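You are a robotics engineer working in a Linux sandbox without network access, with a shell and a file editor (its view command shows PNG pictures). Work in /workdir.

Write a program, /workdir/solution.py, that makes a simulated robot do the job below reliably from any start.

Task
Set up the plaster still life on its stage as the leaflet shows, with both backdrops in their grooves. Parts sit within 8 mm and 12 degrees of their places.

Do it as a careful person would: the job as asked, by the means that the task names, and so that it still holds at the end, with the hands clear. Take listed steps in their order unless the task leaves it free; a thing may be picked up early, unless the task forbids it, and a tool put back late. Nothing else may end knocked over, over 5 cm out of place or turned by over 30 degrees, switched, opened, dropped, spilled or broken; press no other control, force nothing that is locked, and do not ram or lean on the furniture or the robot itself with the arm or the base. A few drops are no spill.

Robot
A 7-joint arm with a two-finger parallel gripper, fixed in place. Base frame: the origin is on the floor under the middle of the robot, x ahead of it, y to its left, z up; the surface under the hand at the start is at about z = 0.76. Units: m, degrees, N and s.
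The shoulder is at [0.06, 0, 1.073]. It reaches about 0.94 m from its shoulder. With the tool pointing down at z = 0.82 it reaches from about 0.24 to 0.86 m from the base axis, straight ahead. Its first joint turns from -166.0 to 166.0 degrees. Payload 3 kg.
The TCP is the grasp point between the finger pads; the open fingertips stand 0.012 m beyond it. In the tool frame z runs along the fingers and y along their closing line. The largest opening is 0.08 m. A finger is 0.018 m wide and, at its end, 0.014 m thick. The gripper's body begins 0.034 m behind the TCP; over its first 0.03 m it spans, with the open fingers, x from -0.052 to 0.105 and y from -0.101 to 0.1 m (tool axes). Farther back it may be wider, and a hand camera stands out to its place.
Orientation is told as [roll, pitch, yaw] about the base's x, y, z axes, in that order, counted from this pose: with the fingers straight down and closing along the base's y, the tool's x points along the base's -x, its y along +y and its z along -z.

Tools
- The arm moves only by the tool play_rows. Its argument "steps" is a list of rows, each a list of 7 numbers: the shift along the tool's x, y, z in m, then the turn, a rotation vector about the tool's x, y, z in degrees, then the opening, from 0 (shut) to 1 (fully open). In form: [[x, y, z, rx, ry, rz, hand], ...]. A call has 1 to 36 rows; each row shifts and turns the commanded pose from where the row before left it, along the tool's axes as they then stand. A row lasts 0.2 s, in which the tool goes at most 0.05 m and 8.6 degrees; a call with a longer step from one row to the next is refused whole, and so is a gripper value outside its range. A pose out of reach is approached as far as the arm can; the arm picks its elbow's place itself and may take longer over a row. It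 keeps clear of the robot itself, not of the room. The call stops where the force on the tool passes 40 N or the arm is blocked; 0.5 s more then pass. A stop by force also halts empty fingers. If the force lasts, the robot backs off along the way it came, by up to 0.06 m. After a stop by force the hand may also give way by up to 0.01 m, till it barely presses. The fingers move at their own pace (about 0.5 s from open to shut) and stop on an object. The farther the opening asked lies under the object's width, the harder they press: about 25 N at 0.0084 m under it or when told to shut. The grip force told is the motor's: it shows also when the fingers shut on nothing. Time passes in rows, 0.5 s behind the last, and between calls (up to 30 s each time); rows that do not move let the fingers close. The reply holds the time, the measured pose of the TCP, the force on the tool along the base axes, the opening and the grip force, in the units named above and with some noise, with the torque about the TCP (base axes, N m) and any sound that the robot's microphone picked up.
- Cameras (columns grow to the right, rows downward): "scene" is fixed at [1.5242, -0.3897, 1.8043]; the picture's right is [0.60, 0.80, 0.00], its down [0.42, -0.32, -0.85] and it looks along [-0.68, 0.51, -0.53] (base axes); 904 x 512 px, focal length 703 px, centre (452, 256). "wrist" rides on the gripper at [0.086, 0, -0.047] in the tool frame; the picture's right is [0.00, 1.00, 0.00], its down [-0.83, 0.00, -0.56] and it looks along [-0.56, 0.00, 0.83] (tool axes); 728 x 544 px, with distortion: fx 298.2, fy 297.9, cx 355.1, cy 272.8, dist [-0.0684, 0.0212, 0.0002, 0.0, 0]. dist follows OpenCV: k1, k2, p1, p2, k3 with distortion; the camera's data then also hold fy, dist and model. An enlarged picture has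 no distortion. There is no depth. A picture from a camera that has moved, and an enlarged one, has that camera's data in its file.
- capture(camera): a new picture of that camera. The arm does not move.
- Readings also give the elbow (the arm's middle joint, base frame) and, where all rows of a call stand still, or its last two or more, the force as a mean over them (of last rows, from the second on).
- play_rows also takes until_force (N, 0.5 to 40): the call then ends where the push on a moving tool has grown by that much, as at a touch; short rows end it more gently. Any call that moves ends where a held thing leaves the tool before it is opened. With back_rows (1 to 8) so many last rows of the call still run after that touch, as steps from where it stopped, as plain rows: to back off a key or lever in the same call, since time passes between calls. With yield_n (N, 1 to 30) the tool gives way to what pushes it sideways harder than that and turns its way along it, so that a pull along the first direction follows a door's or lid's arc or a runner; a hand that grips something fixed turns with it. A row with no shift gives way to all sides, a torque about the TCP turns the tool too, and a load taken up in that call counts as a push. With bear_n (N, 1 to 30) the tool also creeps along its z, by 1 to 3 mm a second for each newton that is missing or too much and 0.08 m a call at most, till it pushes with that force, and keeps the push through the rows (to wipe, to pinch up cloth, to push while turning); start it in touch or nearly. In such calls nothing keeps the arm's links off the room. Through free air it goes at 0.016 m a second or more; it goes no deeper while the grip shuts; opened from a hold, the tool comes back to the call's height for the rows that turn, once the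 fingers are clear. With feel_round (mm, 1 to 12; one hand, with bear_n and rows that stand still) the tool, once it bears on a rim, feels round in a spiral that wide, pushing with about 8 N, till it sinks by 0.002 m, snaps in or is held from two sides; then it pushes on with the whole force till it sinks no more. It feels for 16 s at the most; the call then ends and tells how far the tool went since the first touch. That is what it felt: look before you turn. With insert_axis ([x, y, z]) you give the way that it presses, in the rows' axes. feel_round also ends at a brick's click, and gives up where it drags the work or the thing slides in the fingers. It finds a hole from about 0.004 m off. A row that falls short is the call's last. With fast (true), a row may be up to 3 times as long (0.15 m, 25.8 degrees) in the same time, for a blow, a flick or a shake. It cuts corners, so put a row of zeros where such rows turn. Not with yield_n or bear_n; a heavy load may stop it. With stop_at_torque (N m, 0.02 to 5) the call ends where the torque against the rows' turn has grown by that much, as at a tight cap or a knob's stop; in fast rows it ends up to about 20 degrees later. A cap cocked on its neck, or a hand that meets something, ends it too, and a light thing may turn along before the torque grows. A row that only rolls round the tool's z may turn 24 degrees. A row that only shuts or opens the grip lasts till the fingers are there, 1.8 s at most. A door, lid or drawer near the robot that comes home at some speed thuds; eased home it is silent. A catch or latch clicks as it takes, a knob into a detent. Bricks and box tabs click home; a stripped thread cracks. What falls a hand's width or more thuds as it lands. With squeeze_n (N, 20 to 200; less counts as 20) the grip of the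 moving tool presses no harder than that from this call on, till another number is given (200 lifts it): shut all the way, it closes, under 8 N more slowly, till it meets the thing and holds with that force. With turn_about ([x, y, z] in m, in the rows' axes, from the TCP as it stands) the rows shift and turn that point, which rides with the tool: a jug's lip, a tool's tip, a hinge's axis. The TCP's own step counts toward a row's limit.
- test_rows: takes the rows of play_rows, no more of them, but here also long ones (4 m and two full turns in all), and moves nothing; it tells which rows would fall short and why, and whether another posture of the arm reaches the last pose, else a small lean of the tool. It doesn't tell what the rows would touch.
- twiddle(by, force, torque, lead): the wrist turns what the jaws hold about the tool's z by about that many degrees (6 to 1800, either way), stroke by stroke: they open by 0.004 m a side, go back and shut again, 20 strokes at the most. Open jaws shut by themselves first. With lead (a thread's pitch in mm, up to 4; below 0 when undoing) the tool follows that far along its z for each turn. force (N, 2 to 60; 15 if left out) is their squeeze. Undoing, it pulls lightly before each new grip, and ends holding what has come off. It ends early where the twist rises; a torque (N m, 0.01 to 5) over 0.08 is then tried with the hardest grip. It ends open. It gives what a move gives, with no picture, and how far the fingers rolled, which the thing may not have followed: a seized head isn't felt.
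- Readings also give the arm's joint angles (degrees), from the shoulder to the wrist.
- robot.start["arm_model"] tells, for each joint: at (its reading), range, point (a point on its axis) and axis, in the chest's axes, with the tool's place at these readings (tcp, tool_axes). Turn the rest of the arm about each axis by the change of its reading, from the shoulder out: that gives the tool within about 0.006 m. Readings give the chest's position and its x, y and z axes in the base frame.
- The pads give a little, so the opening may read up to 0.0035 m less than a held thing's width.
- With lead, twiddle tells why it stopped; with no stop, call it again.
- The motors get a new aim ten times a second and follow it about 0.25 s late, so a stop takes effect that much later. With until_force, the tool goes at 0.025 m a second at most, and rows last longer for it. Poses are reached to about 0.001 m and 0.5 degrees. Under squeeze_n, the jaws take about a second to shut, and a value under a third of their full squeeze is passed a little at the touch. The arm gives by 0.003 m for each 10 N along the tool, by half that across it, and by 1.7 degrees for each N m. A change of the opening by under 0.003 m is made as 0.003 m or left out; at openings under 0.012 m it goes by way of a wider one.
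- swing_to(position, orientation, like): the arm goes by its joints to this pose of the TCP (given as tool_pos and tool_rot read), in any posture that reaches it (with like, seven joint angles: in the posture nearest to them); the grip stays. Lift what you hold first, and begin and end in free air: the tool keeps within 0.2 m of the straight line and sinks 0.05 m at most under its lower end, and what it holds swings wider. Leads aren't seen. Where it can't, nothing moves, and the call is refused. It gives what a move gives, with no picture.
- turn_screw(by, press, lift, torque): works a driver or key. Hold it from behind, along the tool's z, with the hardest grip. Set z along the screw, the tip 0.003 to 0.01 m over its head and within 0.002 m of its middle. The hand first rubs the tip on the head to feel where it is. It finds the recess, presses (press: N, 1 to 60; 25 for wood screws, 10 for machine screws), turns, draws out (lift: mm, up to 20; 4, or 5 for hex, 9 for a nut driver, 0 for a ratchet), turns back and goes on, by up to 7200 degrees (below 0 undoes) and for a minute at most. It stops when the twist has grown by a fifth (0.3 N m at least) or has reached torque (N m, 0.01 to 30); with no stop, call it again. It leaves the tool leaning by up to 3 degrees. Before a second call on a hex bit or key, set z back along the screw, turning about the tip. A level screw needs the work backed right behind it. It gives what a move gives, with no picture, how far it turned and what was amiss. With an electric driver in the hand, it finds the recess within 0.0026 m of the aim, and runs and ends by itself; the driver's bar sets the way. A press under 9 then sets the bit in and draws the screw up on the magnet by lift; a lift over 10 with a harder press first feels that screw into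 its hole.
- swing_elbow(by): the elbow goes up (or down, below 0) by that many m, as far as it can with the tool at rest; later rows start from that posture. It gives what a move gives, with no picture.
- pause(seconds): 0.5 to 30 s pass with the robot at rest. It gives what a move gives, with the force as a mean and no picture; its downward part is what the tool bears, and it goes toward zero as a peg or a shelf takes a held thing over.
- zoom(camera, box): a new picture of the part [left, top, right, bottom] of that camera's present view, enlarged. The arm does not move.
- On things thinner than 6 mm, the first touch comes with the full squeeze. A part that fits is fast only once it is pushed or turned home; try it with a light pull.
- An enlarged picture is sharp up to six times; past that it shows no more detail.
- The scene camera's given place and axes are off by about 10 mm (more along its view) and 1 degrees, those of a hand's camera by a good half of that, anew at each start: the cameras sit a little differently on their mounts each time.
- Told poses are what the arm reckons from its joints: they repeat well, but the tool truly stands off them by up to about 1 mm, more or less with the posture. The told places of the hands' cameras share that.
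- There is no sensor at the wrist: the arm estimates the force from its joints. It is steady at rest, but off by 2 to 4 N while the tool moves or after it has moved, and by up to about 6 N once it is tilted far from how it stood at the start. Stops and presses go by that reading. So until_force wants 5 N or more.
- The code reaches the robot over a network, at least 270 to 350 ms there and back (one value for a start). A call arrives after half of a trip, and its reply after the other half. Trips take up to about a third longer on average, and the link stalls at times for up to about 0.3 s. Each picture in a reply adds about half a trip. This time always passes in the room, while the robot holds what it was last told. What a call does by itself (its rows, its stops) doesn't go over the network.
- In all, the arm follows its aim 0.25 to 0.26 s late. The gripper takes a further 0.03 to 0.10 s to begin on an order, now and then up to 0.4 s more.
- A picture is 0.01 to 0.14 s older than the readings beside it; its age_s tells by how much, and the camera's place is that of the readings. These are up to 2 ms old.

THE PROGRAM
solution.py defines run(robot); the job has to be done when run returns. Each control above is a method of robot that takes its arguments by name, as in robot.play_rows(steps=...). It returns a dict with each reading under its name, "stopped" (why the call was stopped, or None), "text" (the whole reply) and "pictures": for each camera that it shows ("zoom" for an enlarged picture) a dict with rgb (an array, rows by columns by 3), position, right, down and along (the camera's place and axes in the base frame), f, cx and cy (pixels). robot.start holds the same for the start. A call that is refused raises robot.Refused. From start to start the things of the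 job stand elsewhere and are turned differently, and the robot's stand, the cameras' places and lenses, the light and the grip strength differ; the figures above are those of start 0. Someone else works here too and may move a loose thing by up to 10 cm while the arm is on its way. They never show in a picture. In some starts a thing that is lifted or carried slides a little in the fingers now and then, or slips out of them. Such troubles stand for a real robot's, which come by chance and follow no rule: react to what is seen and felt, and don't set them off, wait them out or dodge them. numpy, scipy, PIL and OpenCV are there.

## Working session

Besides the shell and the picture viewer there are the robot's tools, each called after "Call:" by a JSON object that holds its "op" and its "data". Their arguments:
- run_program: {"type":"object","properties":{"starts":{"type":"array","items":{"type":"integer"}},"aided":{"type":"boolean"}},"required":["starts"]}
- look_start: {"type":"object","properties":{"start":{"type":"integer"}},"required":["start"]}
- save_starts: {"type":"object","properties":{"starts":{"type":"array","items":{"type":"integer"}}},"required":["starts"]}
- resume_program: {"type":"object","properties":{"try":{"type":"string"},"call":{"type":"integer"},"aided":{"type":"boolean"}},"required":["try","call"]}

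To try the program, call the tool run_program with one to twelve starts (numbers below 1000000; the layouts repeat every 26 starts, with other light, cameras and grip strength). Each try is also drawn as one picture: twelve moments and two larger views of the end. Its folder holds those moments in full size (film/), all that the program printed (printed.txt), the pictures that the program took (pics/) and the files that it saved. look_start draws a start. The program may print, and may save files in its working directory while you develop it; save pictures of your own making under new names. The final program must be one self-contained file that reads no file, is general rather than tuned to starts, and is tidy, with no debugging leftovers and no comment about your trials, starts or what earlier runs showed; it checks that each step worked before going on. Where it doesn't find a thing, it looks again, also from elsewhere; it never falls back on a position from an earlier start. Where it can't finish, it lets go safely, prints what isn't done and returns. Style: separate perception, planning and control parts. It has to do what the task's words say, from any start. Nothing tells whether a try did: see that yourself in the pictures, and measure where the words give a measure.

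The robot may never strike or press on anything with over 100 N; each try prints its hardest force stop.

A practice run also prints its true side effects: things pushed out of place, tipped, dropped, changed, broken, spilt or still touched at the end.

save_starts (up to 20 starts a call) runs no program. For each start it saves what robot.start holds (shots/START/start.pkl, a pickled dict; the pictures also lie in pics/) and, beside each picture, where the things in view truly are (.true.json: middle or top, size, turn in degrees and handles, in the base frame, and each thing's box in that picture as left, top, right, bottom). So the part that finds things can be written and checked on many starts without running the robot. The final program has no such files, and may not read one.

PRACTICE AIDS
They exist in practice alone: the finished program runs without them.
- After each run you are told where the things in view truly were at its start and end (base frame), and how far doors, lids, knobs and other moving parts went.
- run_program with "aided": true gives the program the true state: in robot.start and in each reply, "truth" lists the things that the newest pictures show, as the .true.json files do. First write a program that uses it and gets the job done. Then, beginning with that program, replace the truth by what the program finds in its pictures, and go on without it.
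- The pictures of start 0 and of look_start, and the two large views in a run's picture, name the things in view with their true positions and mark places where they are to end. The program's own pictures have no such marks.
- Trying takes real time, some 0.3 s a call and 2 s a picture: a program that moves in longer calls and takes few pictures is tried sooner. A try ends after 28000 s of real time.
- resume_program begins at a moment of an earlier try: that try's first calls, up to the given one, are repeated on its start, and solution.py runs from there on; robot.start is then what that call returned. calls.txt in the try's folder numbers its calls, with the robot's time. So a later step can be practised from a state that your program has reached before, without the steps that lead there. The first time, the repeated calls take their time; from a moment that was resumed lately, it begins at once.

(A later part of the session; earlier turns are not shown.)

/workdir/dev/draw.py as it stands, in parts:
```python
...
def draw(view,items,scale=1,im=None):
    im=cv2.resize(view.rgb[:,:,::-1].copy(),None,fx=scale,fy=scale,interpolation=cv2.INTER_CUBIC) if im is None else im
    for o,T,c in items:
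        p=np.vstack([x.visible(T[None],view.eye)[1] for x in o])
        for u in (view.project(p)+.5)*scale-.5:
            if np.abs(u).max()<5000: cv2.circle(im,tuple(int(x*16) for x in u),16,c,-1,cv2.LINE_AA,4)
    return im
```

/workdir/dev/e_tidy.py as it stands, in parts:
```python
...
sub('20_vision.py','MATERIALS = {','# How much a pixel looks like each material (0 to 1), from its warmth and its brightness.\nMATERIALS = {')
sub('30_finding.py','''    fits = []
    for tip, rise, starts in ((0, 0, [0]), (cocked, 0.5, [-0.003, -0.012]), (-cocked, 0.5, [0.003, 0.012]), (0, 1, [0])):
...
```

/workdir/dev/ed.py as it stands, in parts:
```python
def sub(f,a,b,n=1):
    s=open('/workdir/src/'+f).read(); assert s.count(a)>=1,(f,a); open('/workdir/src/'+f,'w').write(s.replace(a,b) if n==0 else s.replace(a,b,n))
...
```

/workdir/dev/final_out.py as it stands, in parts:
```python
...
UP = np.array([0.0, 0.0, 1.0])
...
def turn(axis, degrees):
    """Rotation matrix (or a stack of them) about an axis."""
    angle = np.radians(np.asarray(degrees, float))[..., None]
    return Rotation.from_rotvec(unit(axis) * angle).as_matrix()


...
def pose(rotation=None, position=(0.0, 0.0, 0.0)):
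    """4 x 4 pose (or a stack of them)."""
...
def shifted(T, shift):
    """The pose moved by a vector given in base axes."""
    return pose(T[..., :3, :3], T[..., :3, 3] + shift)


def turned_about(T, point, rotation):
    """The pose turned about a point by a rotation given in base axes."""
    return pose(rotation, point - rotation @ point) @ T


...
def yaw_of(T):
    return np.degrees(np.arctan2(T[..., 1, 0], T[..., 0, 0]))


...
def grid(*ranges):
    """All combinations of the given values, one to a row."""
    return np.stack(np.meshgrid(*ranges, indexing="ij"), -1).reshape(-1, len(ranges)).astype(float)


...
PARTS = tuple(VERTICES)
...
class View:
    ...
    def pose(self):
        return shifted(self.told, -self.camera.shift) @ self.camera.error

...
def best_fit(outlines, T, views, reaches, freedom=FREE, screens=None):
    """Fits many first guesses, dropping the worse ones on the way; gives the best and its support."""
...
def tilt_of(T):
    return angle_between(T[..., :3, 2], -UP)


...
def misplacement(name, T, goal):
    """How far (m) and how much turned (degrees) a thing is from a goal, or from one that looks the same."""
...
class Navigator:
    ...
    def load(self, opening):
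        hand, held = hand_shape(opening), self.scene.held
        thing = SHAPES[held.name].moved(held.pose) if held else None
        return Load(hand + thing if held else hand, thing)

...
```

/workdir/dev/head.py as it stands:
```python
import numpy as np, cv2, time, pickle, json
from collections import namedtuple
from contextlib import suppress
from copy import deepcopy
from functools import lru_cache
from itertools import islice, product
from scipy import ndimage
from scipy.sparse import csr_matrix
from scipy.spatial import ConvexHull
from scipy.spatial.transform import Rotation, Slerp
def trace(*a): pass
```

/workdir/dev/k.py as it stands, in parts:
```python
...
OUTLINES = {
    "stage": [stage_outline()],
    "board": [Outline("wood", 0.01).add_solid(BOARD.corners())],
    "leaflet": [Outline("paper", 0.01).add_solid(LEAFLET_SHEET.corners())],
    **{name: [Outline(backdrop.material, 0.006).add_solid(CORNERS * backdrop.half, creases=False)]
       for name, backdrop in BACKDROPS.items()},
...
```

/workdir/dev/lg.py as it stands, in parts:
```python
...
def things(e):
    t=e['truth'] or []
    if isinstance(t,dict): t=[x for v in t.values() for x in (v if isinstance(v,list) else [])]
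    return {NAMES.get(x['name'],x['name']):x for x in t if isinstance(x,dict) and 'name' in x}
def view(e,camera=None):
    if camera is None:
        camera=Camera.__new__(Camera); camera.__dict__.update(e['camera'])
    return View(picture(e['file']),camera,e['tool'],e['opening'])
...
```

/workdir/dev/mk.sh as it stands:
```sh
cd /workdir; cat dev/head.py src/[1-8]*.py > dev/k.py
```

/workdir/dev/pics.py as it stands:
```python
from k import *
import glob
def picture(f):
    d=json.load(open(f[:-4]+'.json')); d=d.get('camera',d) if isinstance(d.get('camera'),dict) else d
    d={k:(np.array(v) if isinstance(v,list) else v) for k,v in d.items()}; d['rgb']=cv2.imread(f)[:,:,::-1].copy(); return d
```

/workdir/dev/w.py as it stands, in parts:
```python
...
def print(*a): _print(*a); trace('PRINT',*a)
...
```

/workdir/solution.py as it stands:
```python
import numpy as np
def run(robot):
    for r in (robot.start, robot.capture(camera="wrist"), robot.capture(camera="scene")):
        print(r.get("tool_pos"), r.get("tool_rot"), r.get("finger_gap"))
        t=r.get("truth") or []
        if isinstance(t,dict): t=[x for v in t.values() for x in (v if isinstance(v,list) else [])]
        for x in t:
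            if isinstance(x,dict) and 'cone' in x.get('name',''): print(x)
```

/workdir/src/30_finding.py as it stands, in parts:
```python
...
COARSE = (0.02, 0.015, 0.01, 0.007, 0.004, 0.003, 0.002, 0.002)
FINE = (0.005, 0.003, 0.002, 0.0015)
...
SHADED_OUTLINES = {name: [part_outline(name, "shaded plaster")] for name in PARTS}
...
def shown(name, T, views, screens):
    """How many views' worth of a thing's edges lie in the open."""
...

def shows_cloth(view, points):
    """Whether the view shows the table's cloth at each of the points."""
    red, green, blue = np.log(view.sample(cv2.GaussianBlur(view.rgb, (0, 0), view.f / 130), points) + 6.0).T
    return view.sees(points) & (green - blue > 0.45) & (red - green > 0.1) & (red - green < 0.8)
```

Call:
{"op": "resume_program", "data": {"try": "038_start215", "call": 220, "aided": true}}

```text
start 215: the program ran to its end; ended at 589 s after 2 calls; force stops 0; side effects: sl cone is still touched; picture: runs/042_start215/film.png
truly, at the start (base frame, m): still-life stage middle [0.54, 0.624, 0.769], turned 9.0 degrees; wide backdrop middle [0.124, 0.689, 0.834], turned -4.0 degrees; narrow backdrop middle [0.244, 0.642, 0.834], turned -4.0 degrees; plaster cube middle [0.059, 0.631, 0.8], turned 113.0 degrees; plaster tube middle [0.312, 0.724, 0.796], turned 68.0 degrees; plaster ball middle [0.274, 0.54, 0.798], turned -91.0 degrees; plaster prism middle [0.193, 0.528, 0.802], turned 60.0 degrees
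truly, at the end (base frame, m): still-life stage middle [0.539, 0.624, 0.769], turned 9.0 degrees; wide backdrop middle [0.534, 0.702, 0.836], turned 9.0 degrees; narrow backdrop middle [0.429, 0.606, 0.836], turned -81.0 degrees; plaster cube middle [0.489, 0.638, 0.802], turned 129.0 degrees; plaster tube middle [0.595, 0.661, 0.812], turned 65.0 degrees; plaster cone middle [0.489, 0.638, 0.866], turned -117.0 degrees; plaster ball middle [0.274, 0.54, 0.798], turned -91.0 degrees; plaster prism middle [0.193, 0.528, 0.802], turned 60.0 degrees; still-life leaflet middle [0.268, 0.84, 0.893], turned 0.0 degrees; eraser case lid middle [0.52, 0.947, 0.787], turned to -0.0 degrees (shut 0.0, open 120.0); eraser case middle [0.52, 0.95, 0.773], turned 0.0 degrees; cast board middle [0.163, 0.609, 0.768], turned -4.0 degrees; folding headphones middle [0.788, 0.868, 0.784], turned 0.0 degrees; plain ear cup middle [0.801, 0.83, 0.801], turned to 0.0 degrees (shut 0.0, open 95.0); keyed ear cup middle [0.779, 0.922, 0.8], turned to 0.0 degrees (shut 0.0, open 95.0); white eraser chip middle [0.848, 0.866, 0.762], turned 0.0 degrees
truly, parts that move: eraser case lid turns from 0 (shut) to 120 (open) degrees: -0 at the start, -0 to -0 on the way, -0 at the end; plain ear cup turns from 0 (shut) to 95 (open) degrees: 0 at the start, 0 to 0 on the way, 0 at the end; keyed ear cup turns from 0 (shut) to 95 (open) degrees: 0 at the start, 0 to 0 on the way, 0 at the end
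[0.4872, 0.6371, 0.8811] [-0.4, -10.0, 39.5] 0.0205
{'name': 'plaster cone', 'centre': [0.489, 0.637, 0.866], 'size': [0.044, 0.044, 0.08], 'yaw': -117.0, 'tilt': 1, 'foot_top_z': [0.826, 0.906]}
None None None
{'name': 'plaster cone', 'centre': [0.489, 0.638, 0.866], 'size': [0.044, 0.044, 0.08], 'yaw': -117.0, 'tilt': 1, 'foot_top_z': [0.826, 0.906]}
None None None
{'name': 'plaster cone', 'centre': [0.489, 0.638, 0.866], 'size': [0.044, 0.044, 0.08], 'yaw': -117.0, 'tilt': 1, 'foot_top_z': [0.826, 0.906]}
```

Call:
{"op": "resume_program", "data": {"try": "038_start215", "call": 222, "aided": true}}

```text
start 215: the program ran to its end; ended at 593 s after 2 calls; force stops 0; side effects: none; picture: runs/043_start215/film.png
truly, at the start (base frame, m): still-life stage middle [0.54, 0.624, 0.769], turned 9.0 degrees; wide backdrop middle [0.124, 0.689, 0.834], turned -4.0 degrees; narrow backdrop middle [0.244, 0.642, 0.834], turned -4.0 degrees; plaster cube middle [0.059, 0.631, 0.8], turned 113.0 degrees; plaster tube middle [0.312, 0.724, 0.796], turned 68.0 degrees; plaster ball middle [0.274, 0.54, 0.798], turned -91.0 degrees; plaster prism middle [0.193, 0.528, 0.802], turned 60.0 degrees
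truly, at the end (base frame, m): still-life stage middle [0.539, 0.624, 0.769], turned 9.0 degrees; wide backdrop middle [0.534, 0.702, 0.836], turned 9.0 degrees; narrow backdrop middle [0.429, 0.606, 0.836], turned -81.0 degrees; plaster cube middle [0.489, 0.638, 0.802], turned 129.0 degrees; plaster tube middle [0.595, 0.661, 0.812], turned 65.0 degrees; plaster cone middle [0.489, 0.637, 0.866], turned -117.0 degrees; plaster ball middle [0.274, 0.54, 0.798], turned -91.0 degrees; plaster prism middle [0.193, 0.528, 0.802], turned 60.0 degrees; still-life leaflet middle [0.268, 0.84, 0.893], turned 0.0 degrees; eraser case lid middle [0.52, 0.947, 0.787], turned to -0.0 degrees (shut 0.0, open 120.0); eraser case middle [0.52, 0.95, 0.773], turned 0.0 degrees; cast board middle [0.163, 0.609, 0.768], turned -4.0 degrees; folding headphones middle [0.788, 0.868, 0.784], turned 0.0 degrees; plain ear cup middle [0.801, 0.83, 0.801], turned to 0.0 degrees (shut 0.0, open 95.0); keyed ear cup middle [0.779, 0.922, 0.8], turned to 0.0 degrees (shut 0.0, open 95.0); white eraser chip middle [0.848, 0.866, 0.762], turned 0.0 degrees
truly, parts that move: eraser case lid turns from 0 (shut) to 120 (open) degrees: -0 at the start, -0 to -0 on the way, -0 at the end; plain ear cup turns from 0 (shut) to 95 (open) degrees: 0 at the start, 0 to 0 on the way, 0 at the end; keyed ear cup turns from 0 (shut) to 95 (open) degrees: 0 at the start, 0 to 0 on the way, 0 at the end
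[0.4872, 0.6371, 0.8811] [-0.4, -10.0, 39.5] 0.0323
{'name': 'plaster cone', 'centre': [0.489, 0.637, 0.866], 'size': [0.044, 0.044, 0.08], 'yaw': -117.0, 'tilt': 0, 'foot_top_z': [0.826, 0.906]}
None None None
{'name': 'plaster cone', 'centre': [0.489, 0.637, 0.866], 'size': [0.044, 0.044, 0.08], 'yaw': -117.0, 'tilt': 0, 'foot_top_z': [0.826, 0.906]}
None None None
{'name': 'plaster cone', 'centre': [0.489, 0.637, 0.866], 'size': [0.044, 0.044, 0.08], 'yaw': -117.0, 'tilt': 0, 'foot_top_z': [0.826, 0.906]}
```

Call:
{"op": "resume_program", "data": {"try": "038_start215", "call": 224, "aided": true}}

```text
start 215: the program ran to its end; ended at 597 s after 2 calls; force stops 0; side effects: none; picture: runs/044_start215/film.png
truly, at the start (base frame, m): still-life stage middle [0.54, 0.624, 0.769], turned 9.0 degrees; wide backdrop middle [0.124, 0.689, 0.834], turned -4.0 degrees; narrow backdrop middle [0.244, 0.642, 0.834], turned -4.0 degrees; plaster cube middle [0.059, 0.631, 0.8], turned 113.0 degrees; plaster tube middle [0.312, 0.724, 0.796], turned 68.0 degrees; plaster ball middle [0.274, 0.54, 0.798], turned -91.0 degrees; plaster prism middle [0.193, 0.528, 0.802], turned 60.0 degrees
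truly, at the end (base frame, m): still-life stage middle [0.539, 0.624, 0.769], turned 9.0 degrees; wide backdrop middle [0.534, 0.702, 0.836], turned 9.0 degrees; narrow backdrop middle [0.429, 0.606, 0.836], turned -81.0 degrees; plaster cube middle [0.489, 0.638, 0.802], turned 129.0 degrees; plaster tube middle [0.595, 0.661, 0.812], turned 65.0 degrees; plaster cone middle [0.489, 0.637, 0.866], turned -117.0 degrees; plaster ball middle [0.274, 0.54, 0.798], turned -91.0 degrees; plaster prism middle [0.193, 0.528, 0.802], turned 60.0 degrees; still-life leaflet middle [0.268, 0.84, 0.893], turned 0.0 degrees; eraser case lid middle [0.52, 0.947, 0.787], turned to -0.0 degrees (shut 0.0, open 120.0); eraser case middle [0.52, 0.95, 0.773], turned 0.0 degrees; cast board middle [0.163, 0.609, 0.768], turned -4.0 degrees; folding headphones middle [0.788, 0.868, 0.784], turned 0.0 degrees; plain ear cup middle [0.801, 0.83, 0.801], turned to 0.0 degrees (shut 0.0, open 95.0); keyed ear cup middle [0.779, 0.922, 0.8], turned to 0.0 degrees (shut 0.0, open 95.0)
truly, parts that move: eraser case lid turns from 0 (shut) to 120 (open) degrees: -0 at the start, -0 to -0 on the way, -0 at the end; plain ear cup turns from 0 (shut) to 95 (open) degrees: 0 at the start, 0 to 0 on the way, 0 at the end; keyed ear cup turns from 0 (shut) to 95 (open) degrees: 0 at the start, 0 to 0 on the way, 0 at the end
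[0.4871, 0.637, 0.9415] [-0.4, -10.0, 39.5] 0.0799
{'name': 'plaster cone', 'centre': [0.489, 0.637, 0.866], 'size': [0.044, 0.044, 0.08], 'yaw': -117.0, 'tilt': 0, 'foot_top_z': [0.826, 0.906]}
None None None
{'name': 'plaster cone', 'centre': [0.489, 0.637, 0.866], 'size': [0.044, 0.044, 0.08], 'yaw': -117.0, 'tilt': 0, 'foot_top_z': [0.826, 0.906]}
None None None
{'name': 'plaster cone', 'centre': [0.489, 0.637, 0.866], 'size': [0.044, 0.044, 0.08], 'yaw': -117.0, 'tilt': 0, 'foot_top_z': [0.826, 0.906]}
```

Call:
{"op": "resume_program", "data": {"try": "038_start215", "call": 225, "aided": true}}

```text
start 215: the program ran to its end; ended at 600 s after 2 calls; force stops 0; side effects: none; picture: runs/045_start215/film.png
truly, at the start (base frame, m): still-life stage middle [0.54, 0.624, 0.769], turned 9.0 degrees; wide backdrop middle [0.124, 0.689, 0.834], turned -4.0 degrees; narrow backdrop middle [0.244, 0.642, 0.834], turned -4.0 degrees; plaster cube middle [0.059, 0.631, 0.8], turned 113.0 degrees; plaster tube middle [0.312, 0.724, 0.796], turned 68.0 degrees; plaster ball middle [0.274, 0.54, 0.798], turned -91.0 degrees; plaster prism middle [0.193, 0.528, 0.802], turned 60.0 degrees
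truly, at the end (base frame, m): still-life stage middle [0.539, 0.624, 0.769], turned 9.0 degrees; wide backdrop middle [0.534, 0.702, 0.836], turned 9.0 degrees; narrow backdrop middle [0.429, 0.606, 0.836], turned -81.0 degrees; plaster cube middle [0.489, 0.638, 0.802], turned 129.0 degrees; plaster tube middle [0.595, 0.661, 0.812], turned 65.0 degrees; plaster cone middle [0.489, 0.637, 0.866], turned -117.0 degrees; plaster ball middle [0.274, 0.54, 0.798], turned -91.0 degrees; plaster prism middle [0.193, 0.528, 0.802], turned 60.0 degrees; still-life leaflet middle [0.268, 0.84, 0.893], turned 0.0 degrees; cast board middle [0.163, 0.609, 0.768], turned -4.0 degrees; eraser case lid middle [0.52, 0.947, 0.787], turned to -0.0 degrees (shut 0.0, open 120.0); eraser case middle [0.52, 0.95, 0.773], turned 0.0 degrees
truly, parts that move: eraser case lid turns from 0 (shut) to 120 (open) degrees: -0 at the start, -0 to -0 on the way, -0 at the end; plain ear cup turns from 0 (shut) to 95 (open) degrees: 0 at the start, 0 to 0 on the way, 0 at the end; keyed ear cup turns from 0 (shut) to 95 (open) degrees: 0 at the start, 0 to 0 on the way, 0 at the end
[0.4567, 0.6027, 1.0077] [8.6, 9.1, 14.0] 0.0799
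{'name': 'plaster cone', 'centre': [0.489, 0.637, 0.866], 'size': [0.044, 0.044, 0.08], 'yaw': -117.0, 'tilt': 0, 'foot_top_z': [0.826, 0.906]}
None None None
{'name': 'plaster cone', 'centre': [0.489, 0.637, 0.866], 'size': [0.044, 0.044, 0.08], 'yaw': -117.0, 'tilt': 0, 'foot_top_z': [0.826, 0.906]}
None None None
{'name': 'plaster cone', 'centre': [0.489, 0.637, 0.866], 'size': [0.044, 0.044, 0.08], 'yaw': -117.0, 'tilt': 0, 'foot_top_z': [0.826, 0.906]}
```

```bash
cd /workdir; cat runs/038_start215/pics/266_zoom.json; echo; cat runs/038_start215/pics/268_zoom.json; ls runs/044_start215 runs/044_start215/pics; ls shots | tr '\n' ' '
```

```text
{"position": [0.3829, 0.577, 1.0881], "right": [-0.2181, 0.9647, 0.1474], "down": [0.8974, 0.1389, 0.4189], "along": [0.3836, 0.2236, -0.896], "f": 703.5, "cx": 359.2, "cy": 233.9, "age_s": 0.041}
{"position": [0.5915, 0.577, 1.0869], "right": [0.8605, 0.4318, -0.2704], "down": [0.3267, -0.8749, -0.3575], "along": [-0.391, 0.2192, -0.8939], "f": 723.0, "cx": 384.6, "cy": 288.5, "age_s": 0.017}runs/044_start215:
calls.txt
film
film.png
pics
printed.txt
solution.py

runs/044_start215/pics:
270_wrist.json
270_wrist.png
271_scene.json
271_scene.png
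0 1 10 11 12 13 14 15 16 17 18 19 2 20 21 22 23 24 25 3 4 5 6 7 8 9 
```

```bash
cd /workdir; ls runs/041_start215/pics; python - <<'EOF'
import cv2,glob,json,numpy as np
a=cv2.imread('/workdir/runs/038_start215/pics/255_zoom.png'); ja=json.load(open('/workdir/runs/038_start215/pics/255_zoom.json'))
f=glob.glob('/workdir/runs/041_start215/pics/*wrist.png')[0]; b=cv2.imread(f); jb=json.load(open(f[:-3]+'json')); print(jb,ja)
K=np.array([[jb['f'],0,jb['cx']],[0,jb.get('fy',jb['f']),jb['cy']],[0,0,1]]); N=np.array([[ja['f'],0,ja['cx']],[0,ja['f'],ja['cy']],[0,0,1]])
m=cv2.initUndistortRectifyMap(K,np.array(jb.get('dist',[0]*5),float),None,N,(a.shape[1],a.shape[0]+120),cv2.CV_32FC1); b=cv2.remap(b,*m,cv2.INTER_LINEAR)
a=np.vstack([a,np.zeros((120,a.shape[1],3),np.uint8)])
cv2.imwrite('/workdir/dev/s.png',(255*(np.hstack([a,b])/255.)**.7).astype(np.uint8))
EOF
```

```text
258_zoom.json
258_zoom.png
259_wrist.json
259_wrist.png
260_scene.json
260_scene.png
{'position': [0.4157, 0.5791, 0.9531], 'right': [-0.6344, 0.7731, 0.0004], 'down': [0.5552, 0.4551, 0.6962], 'along': [0.538, 0.4418, -0.7178], 'f': 298.2, 'cx': 355.1, 'cy': 272.8, 'fy': 297.9, 'dist': [-0.0684, 0.0212, 0.0002, 0.0, 0], 'model': 'radial', 'age_s': 0.027} {'position': [0.4154, 0.5795, 0.9532], 'right': [-0.6304, 0.7763, 0.001], 'down': [0.5578, 0.452, 0.6961], 'along': [0.5399, 0.4394, -0.7179], 'f': 428.9, 'cx': 400.5, 'cy': 415.9, 'age_s': 0.02}
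```

View /workdir/dev/s.png

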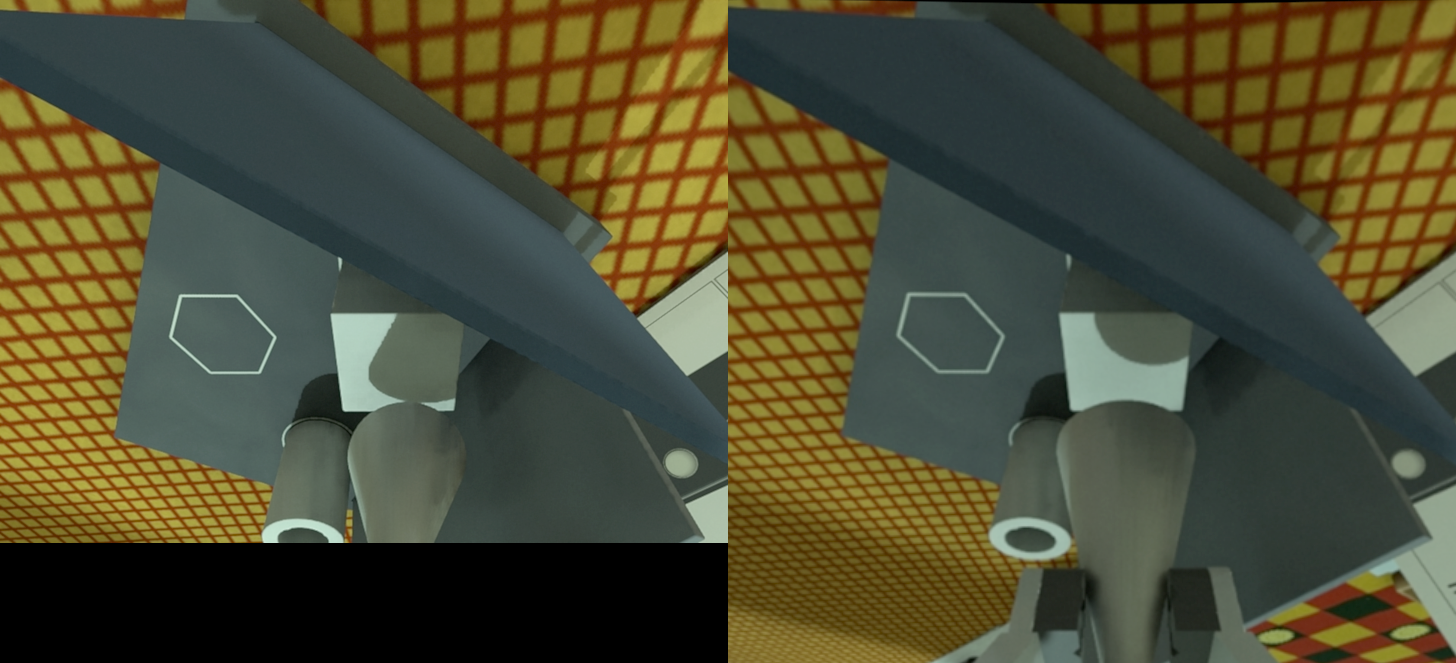

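View /workdir/runs/038_start211/film.png

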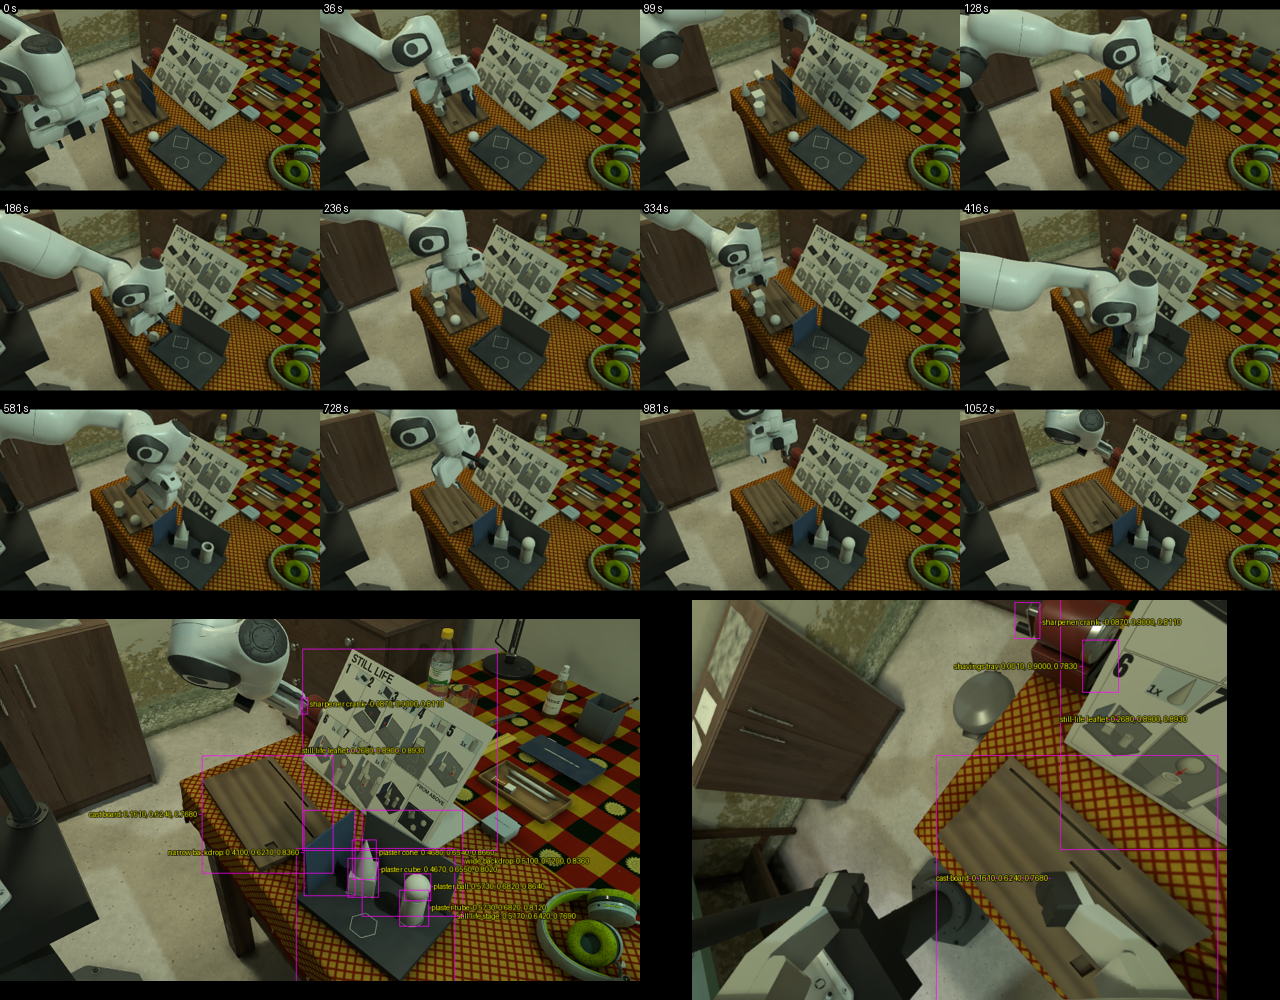

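```bash
cd /workdir; cp dev/final_out.py solution.py; cat > dev/slides.py <<'EOF'
import glob,pickle,os,sys,numpy as np
from k import *
n=0
for pat in sys.argv[1:]:
  for d in sorted(glob.glob(f'/workdir/runs/{pat}*')):
    if not os.path.exists(d+'/log.pkl'): continue
    L,_=pickle.load(open(d+'/log.pkl','rb'))
    for e in L:
        if not e['held'] or e['held'][0] not in PARTS: continue
        t=e['truth'] or []
        if isinstance(t,dict): t=[x for v in t.values() for x in (v if isinstance(v,list) else [])]
        for x in t:
            if isinstance(x,dict) and x.get('name')=='plaster '+e['held'][0]:
                T=e['tool']@e['held'][1]; off=e['tool'][:3,:3].T@(np.array(x['centre'])-T[:3,3])*1000; tl=misplacement(e['held'][0],T,pose(turn(UP,yaw_of(T))))[1]; n+=1
                if np.linalg.norm(off)>4.5: print(os.path.basename(d),e['call'],e['held'][0],off.round(1),'tilt true',x.get('tilt'),'planned',round(tl),'gap',e['opening'],'tooltilt',round(tilt_of(e['tool'])))
print(n)
EOF
cd dev; sh mk.sh; python slides.py 016 017 020 023 037
```

```text
016_start1 174 tube [-4.5  0.4  3.3] tilt true 0 planned 0 gap 0.0406 tooltilt 40
016_start1 176 tube [-4.8  0.3  3.6] tilt true 0 planned 0 gap 0.0406 tooltilt 40
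016_start14 176 cone [-0.2  0.4  4.7] tilt true 0 planned 0 gap 0.0194 tooltilt 0
016_start3 231 cone [-0.3 -0.2  5.8] tilt true 0 planned 0 gap 0.0188 tooltilt 0
016_start3 233 cone [ 0.5 -0.1  5.7] tilt true 0 planned 0 gap 0.0188 tooltilt 0
017_start19 246 cone [ 3.8 -0.2  4.3] tilt true 24 planned 23 gap 0.0325 tooltilt 39
017_start19 248 cone [ 2.8 -0.6  3.8] tilt true 24 planned 23 gap 0.0325 tooltilt 39
017_start19 280 cone [-0.4 -1.1 11.2] tilt true 2 planned 0 gap 0.0153 tooltilt 0
017_start19 282 cone [-0.   0.4 10.9] tilt true 2 planned 0 gap 0.0153 tooltilt 0
017_start23 196 cone [-5.   0.2  2.4] tilt true 33 planned 33 gap 0.0326 tooltilt 57
017_start23 198 cone [-5.  -0.3  2.6] tilt true 33 planned 33 gap 0.0326 tooltilt 57
017_start7 203 cone [-1.2  0.1  4.7] tilt true 1 planned 1 gap 0.0198 tooltilt 10
017_start7 205 cone [-0.7 -0.   4.7] tilt true 0 planned 0 gap 0.0198 tooltilt 10
020_start1 374 tube [ 5.5 -0.   3.2] tilt true 0 planned 0 gap 0.0403 tooltilt 50
020_start1 376 tube [5.3 0.4 2.6] tilt true 0 planned 0 gap 0.0403 tooltilt 50
020_start15 173 cone [-0.2 -0.2 10.3] tilt true 1 planned 0 gap 0.0162 tooltilt 0
020_start15 175 cone [ 0.6 -0.4 10.4] tilt true 1 planned 0 gap 0.0162 tooltilt 0
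020_start22 103 cube [-3.8  0.5 29.6] tilt true 4 planned 0 gap 0.0476 tooltilt 30
020_start22 105 cube [-3.4  0.5 29.2] tilt true 4 planned 0 gap 0.0476 tooltilt 30
020_start24 176 cone [-2.1 -0.7  4.2] tilt true 0 planned 0 gap 0.0198 tooltilt 0
020_start24 178 cone [-2.9 -1.3  3.7] tilt true 0 planned 0 gap 0.0198 tooltilt 0
037_start105 287 cone [-0.4 -0.9  7.5] tilt true 0 planned 0 gap 0.0173 tooltilt 0
037_start105 289 cone [-0.  -1.1  8. ] tilt true 1 planned 0 gap 0.0173 tooltilt 0
037_start123 200 cone [ 2.7 -0.4  4. ] tilt true 23 planned 23 gap 0.033 tooltilt 39
037_start125 208 ball [ 4.5  1.4 -0.9] tilt true 1 planned 0 gap 0.0426 tooltilt 0
511
```

```bash
cd /workdir/dev; cat lg.py; cat show.py; cat wrap_drop.py; cat w6.py; nproc
```

```text
from k import *
from pics import picture
import glob,os
NAMES={'plaster cube':'cube','plaster tube':'tube','plaster cone':'cone','plaster ball':'ball','plaster prism':'prism','wide backdrop':'wide backdrop','narrow backdrop':'narrow backdrop','still-life stage':'stage','cast board':'board','still-life leaflet':'leaflet'}
def load(run):
    d=glob.glob(f'/workdir/runs/{run}*')[0] if not os.path.isdir(f'/workdir/runs/{run}') else f'/workdir/runs/{run}'
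    L,bare=pickle.load(open(d+'/log.pkl','rb'))
    fs=sorted((f for f in glob.glob(d+'/pics/*.png') if not os.path.basename(f).startswith('000_')),key=lambda f:int(os.path.basename(f).split('_')[0]))
    assert len(fs)==len(L),(len(fs),len(L))
    for e,f in zip(L,fs): e['file']=f
    return L,bare
def things(e):
    t=e['truth'] or []
    if isinstance(t,dict): t=[x for v in t.values() for x in (v if isinstance(v,list) else [])]
    return {NAMES.get(x['name'],x['name']):x for x in t if isinstance(x,dict) and 'name' in x}
def view(e,camera=None):
    if camera is None:
        camera=Camera.__new__(Camera); camera.__dict__.update(e['camera'])
    return View(picture(e['file']),camera,e['tool'],e['opening'])
def scene(e,bare=None):
    s=Scene(); s.poses=dict(e['poses']); s.held=e['held'] and Held(*(tuple(e['held'])+(None,))[:3]); s.doubted=set(e.get('doubted',()))
    if isinstance(bare,tuple): s.bare,s.times_seen,s.times_bare=bare
    elif bare is not None: s.bare=bare; s.times_seen=s.times_bare=3.0*ndimage.binary_erosion(bare.reshape(110,-1)).ravel()
    return s

def surveyed(run):
    """the scene after the survey, with the table noted anew"""
    L,b=load(run); last=[e for e in L if e['call']>23][0]; s=scene(last); cam=view(last).camera
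    lo=Lookout.__new__(Lookout); lo.scene=s; lo.note_table([view(e,cam) for e in L if e['call']<=23]); return s
from lg import *
from draw import draw
from sheet import sheet
import sys
def show(specs,cols=4,w=400,overlay=False):
    ims=[];labs=[]
    for run,calls in specs:
        L,b=load(run)
        for c in calls:
            e=min(L,key=lambda x:abs(x['call']-c)); v=view(e)
            items=[(OUTLINES[n],T,(0,0,255)) for n,T in e['poses'].items()] if overlay else []
            ims.append(draw(v,items)); labs.append('%s:%d'%(run.split('start')[1],c))
    sheet(ims,'/workdir/dev/s.png',cols,w,labs)
if __name__=='__main__':
    specs=[(a.split(':')[0].replace('_','_start'),[int(c) for c in a.split(':')[1].split(',')]) for a in sys.argv[1:] if ':' in a]
    opts=[a for a in sys.argv[1:] if ':' not in a]
    show(specs,int(opts[0]) if opts else 4,int(opts[1]) if len(opts)>1 else 400,'o' in opts)

def _arm_drop(self, names, rng, seen=set()):
    """the first carry of each named thing loses it"""
    arm=self.arm; play=arm.play
    def dropping(poses,*a,**o):
        h=self.scene.held
        if h and h.name in names and h.name not in seen and len(poses)>12 and not o and _inspect.stack(0)[3].function=='_try_to_go':
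            seen.add(h.name); k=int(rng.integers(1,len(poses)-2)); play(poses[:k])
            trace('DROP',h.name,k,len(poses),arm.tool[:3,3]); arm.hand=(arm.opening+0.008)/0.08
            play(poses[k:k+2]); arm.set_opening(0.0)
            return h.name+' dropped by the drill'
        return play(poses,*a,**o)
    arm.play=dropping
def _seed(self): return np.random.default_rng(int(abs(self.arm.reply['arm_model']['tcp'][0])*1e6+self.lookout.camera.f*1000)%100000+SALT)
SALT=2; CAP=1500
_jrun=Job.run
def _drill(self):
    rng=_seed(self); _arm_drop(self,[str(n) for n in rng.permutation(PARTS)[:4]],rng); _jrun(self)
Job.run=_drill
MOST_REPEATS=4
2
```

```bash
cd /workdir/dev; cat > e_held.py <<'EOF'
from ed import *
sub('30_finding.py','def shows_cloth(','''def follow_held_part(name, T, view):
    """Fits a part that was at this pose in the fingers, and may have slid or turned between them.

    Gives its pose and support. Another pose is given only if it is clearly better."""
    x, y, z, tcp = view.tool[:3].T
    freedom = np.array([[*x, 0, 0, 0], [*z, 0, 0, 0], [0, 0, 0, *y]])[:2 if name == "ball" else 3]
    moves = grid([-0.012, 0, 0.012], [0, 0.012, 0.024], [0] if name == "ball" else [0, -20, 20])
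    guesses = turned_about(shifted(T, moves[:, :2] @ [x, z]), tcp, turn(y, moves[:, 2]))
    near, near_support = best_fit(SHADED_OUTLINES[name], T, [view], FINE, freedom)
    far, far_support = best_fit(SHADED_OUTLINES[name], guesses, [view], COARSE[2:], freedom)
    return (far, far_support) if far_support > 1.3 * near_support else (near, near_support)


def shows_cloth(''')
EOF
python e_held.py; sh mk.sh; cat > h1.py <<'EOF'
from lg import *
import sys,time
rng=np.random.default_rng(0); res={}
for pat in sys.argv[1:]:
  for d in sorted(glob.glob(f'/workdir/runs/{pat}*')):
    try: L,_=load(os.path.basename(d))
    except Exception as ex: print('skip',d); continue
    for e in L:
        if not e['held'] or e['held'][0] not in PARTS or e['held'][0] not in things(e): continue
        name=e['held'][0]; x=things(e)[name]; v=view(e); T=e['tool']@e['held'][1]
        sh=shown(name,T,[v],None)
        if sh<0.35: continue
        F,s=follow_held_part(name,T,v)
        err=np.linalg.norm(F[:3,3]-x['centre'])*1000
        X,Y,Z,tcp=e['tool'][:3].T; a=rng.uniform(-1.3,1.3); r=rng.uniform(.005,.028); sw=0 if name=='ball' else rng.uniform(-30,30)
        P=shifted(turned_about(F,tcp,turn(Y,-sw)),-r*(np.cos(a)*Z+np.sin(a)*X))
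        G,s2=follow_held_part(name,P,v); err2=np.linalg.norm(G[:3,3]-x['centre'])*1000
        res.setdefault(name,[]).append((sh,s,err,misplacement(name,F,T)[1],s2,err2,misplacement(name,G,T)[1]))
        if err>4 or misplacement(name,F,T)[1]>6: print(os.path.basename(d),e['call'],name,np.round(res[name][-1],2),x['tilt'])
np.set_printoptions(precision=2,suppress=True,linewidth=150)
for n,r in res.items(): r=np.array(r); print(n,len(r),'\n',np.percentile(r,[5,50,90,98],axis=0),'recovered',np.mean((r[:,5]<4)&(r[:,6]<7)))
EOF
time python h1.py 037
```

```text
037_start105 259 cone [ 0.61  0.44 11.4  16.01  0.38  8.54 14.74] 24
037_start105 261 cone [ 0.67  0.42 11.42 16.51  0.38 10.69 14.59] 24
037_start105 287 cone [0.52 0.63 4.23 0.07 0.63 7.67 8.17] 0
037_start105 289 cone [0.52 0.56 4.5  0.19 0.56 3.96 1.24] 1
037_start120 150 tube [ 0.48  0.24 11.37 26.3   0.2  11.74 19.97] 1
037_start121 162 tube [ 0.72  0.54  7.19 14.59  0.44 13.97 22.26] 1
037_start122 178 tube [ 0.44  0.27 13.65 25.8   0.18 41.07  0.66] 0
037_start122 180 tube [ 0.47  0.13 28.18 31.81  0.23 52.35 71.14] 0
037_start123 200 cone [ 0.8   0.37 13.84 15.64  0.34 41.    0.66] 23
037_start123 202 cone [ 0.8   0.37  6.34 13.6   0.4  19.57 13.25] 23
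037_start125 107 cube [0.48 0.59 4.04 0.71 0.58 3.04 1.42] 1
037_start125 109 cube [0.52 0.63 4.21 0.67 0.64 4.01 0.75] 1
037_start125 184 cone [0.51 0.7  4.47 0.13 0.7  4.53 2.55] 1
037_start127 178 cone [0.72 0.58 4.44 0.92 0.59 3.53 0.09] 34
037_start127 180 cone [ 0.72  0.58  4.91  1.22  0.48 26.61  1.47] 34
cube 23 
 [[ 0.43  0.46  0.7   0.05  0.49  0.8   0.12]
 [ 0.58  0.59  1.34  0.25  0.59  3.22  1.  ]
 [ 0.78  0.65  2.92  0.91  0.66 20.9  29.84]
 [ 0.78  0.72  4.14  1.25  0.72 24.85 37.29]] recovered 0.5217391304347826
tube 26 
 [[ 0.47  0.17  0.65  0.08  0.18  1.08  0.56]
 [ 0.55  0.33  1.7   0.88  0.37  6.54  6.46]
 [ 0.71  0.58  9.28 20.19  0.6  39.1  29.23]
 [ 0.72  0.59 20.92 29.05  0.63 46.71 63.09]] recovered 0.34615384615384615
cone 29 
 [[ 0.47  0.37  1.63  0.07  0.36  2.75  0.28]
 [ 0.51  0.55  3.27  0.51  0.56  5.94  6.29]
 [ 0.72  0.64  7.35 14.01  0.65 13.78 14.77]
 [ 0.8   0.7  12.48 16.23  0.7  32.94 28.21]] recovered 0.2413793103448276
prism 26 
 [[ 0.42  0.38  0.5   0.13  0.38  0.78  0.39]
 [ 0.53  0.5   1.36  0.69  0.5   2.51  1.51]
 [ 0.69  0.58  3.26  1.29  0.58  9.51 15.  ]
 [ 0.79  0.63  3.63  1.71  0.63 12.21 34.66]] recovered 0.6153846153846154
ball 7 
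 [[0.35 0.39 0.71 0.   0.41 0.73 0.  ]
 [0.35 0.47 1.07 0.   0.47 1.52 0.  ]
 [0.63 0.6  1.9  0.   0.61 5.74 0.  ]
 [0.63 0.64 2.09 0.   0.64 6.44 0.  ]] recovered 0.7142857142857143
real	0m14.352s
user	0m13.390s
sys	0m1.068s
```

```bash
cd /workdir/dev; cat draw.py; git -C /workdir status 2>/dev/null | head -1; python -c "import inspect,sheet" 2>&1 | tail -1; grep -n "def sheet" -r . --include=*.py | head
```

```text
from k import *
def draw(view,items,scale=1,im=None):
    im=cv2.resize(view.rgb[:,:,::-1].copy(),None,fx=scale,fy=scale,interpolation=cv2.INTER_CUBIC) if im is None else im
    for o,T,c in items:
        p=np.vstack([x.visible(T[None],view.eye)[1] for x in o])
        for u in (view.project(p)+.5)*scale-.5:
            if np.abs(u).max()<5000: cv2.circle(im,tuple(int(x*16) for x in u),16,c,-1,cv2.LINE_AA,4)
    return im
IndexError: list index out of range
```

```bash
cd /workdir/dev; cat > sheet.py <<'EOF'
"""sheet.py run_start from to cols width -> dev/s.png (pictures by number)"""
import sys,glob,os,numpy as np,cv2
def sheet(ims,out,cols,w,labs):
    r=[]
    for im,lab in zip(ims,labs):
        im=cv2.resize(im,(w,w*3//4),interpolation=cv2.INTER_AREA); im=(255*(im/255.)**.75).astype(np.uint8); cv2.putText(im,lab,(4,16),0,.55,(0,255,255),2); r.append(im)
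    while len(r)%cols: r.append(np.zeros_like(r[0]))
    cv2.imwrite(out,np.vstack([np.hstack(r[i:i+cols]) for i in range(0,len(r),cols)]))
if __name__=='__main__':
    run,st=sys.argv[1].split('_'); a,b,cols,w=map(int,sys.argv[2:6])
    fs=[f for f in sorted(glob.glob(f'/workdir/runs/{run}_start{st}/pics/*.png')) if a<=int(os.path.basename(f).split('_')[0])<=b]
    sheet([cv2.imread(f) for f in fs],'/workdir/dev/s.png',cols,w,[os.path.basename(f)[:-4] for f in fs])
EOF
cat > h2.py <<'EOF'
from lg import *
from draw import draw
from sheet import sheet
import sys
ims=[];labs=[]
for a in sys.argv[1:]:
    L,_=load(a.split(':')[0].replace('_','_start'))
    for c in a.split(':')[1].split(','):
        e=[e for e in L if e['call']==int(c)][0]; name=e['held'][0]; v=view(e); T=e['tool']@e['held'][1]; F,s=follow_held_part(name,T,v)
        im=draw(v,[(OUTLINES[name],T,(0,255,0)),(OUTLINES[name],F,(0,0,255))]); im[v.clear==0]=im[v.clear==0]//2; ims.append(im); labs.append('%s:%s %.2f'%(a.split(':')[0],c,s))
sheet(ims,'/workdir/dev/s.png',3,520,labs)
EOF
python h2.py 037_105:259,287 037_120:150 037_121:162 037_122:178 037_123:200 037_125:107,184 037_127:178
```

```text
(no output)
```

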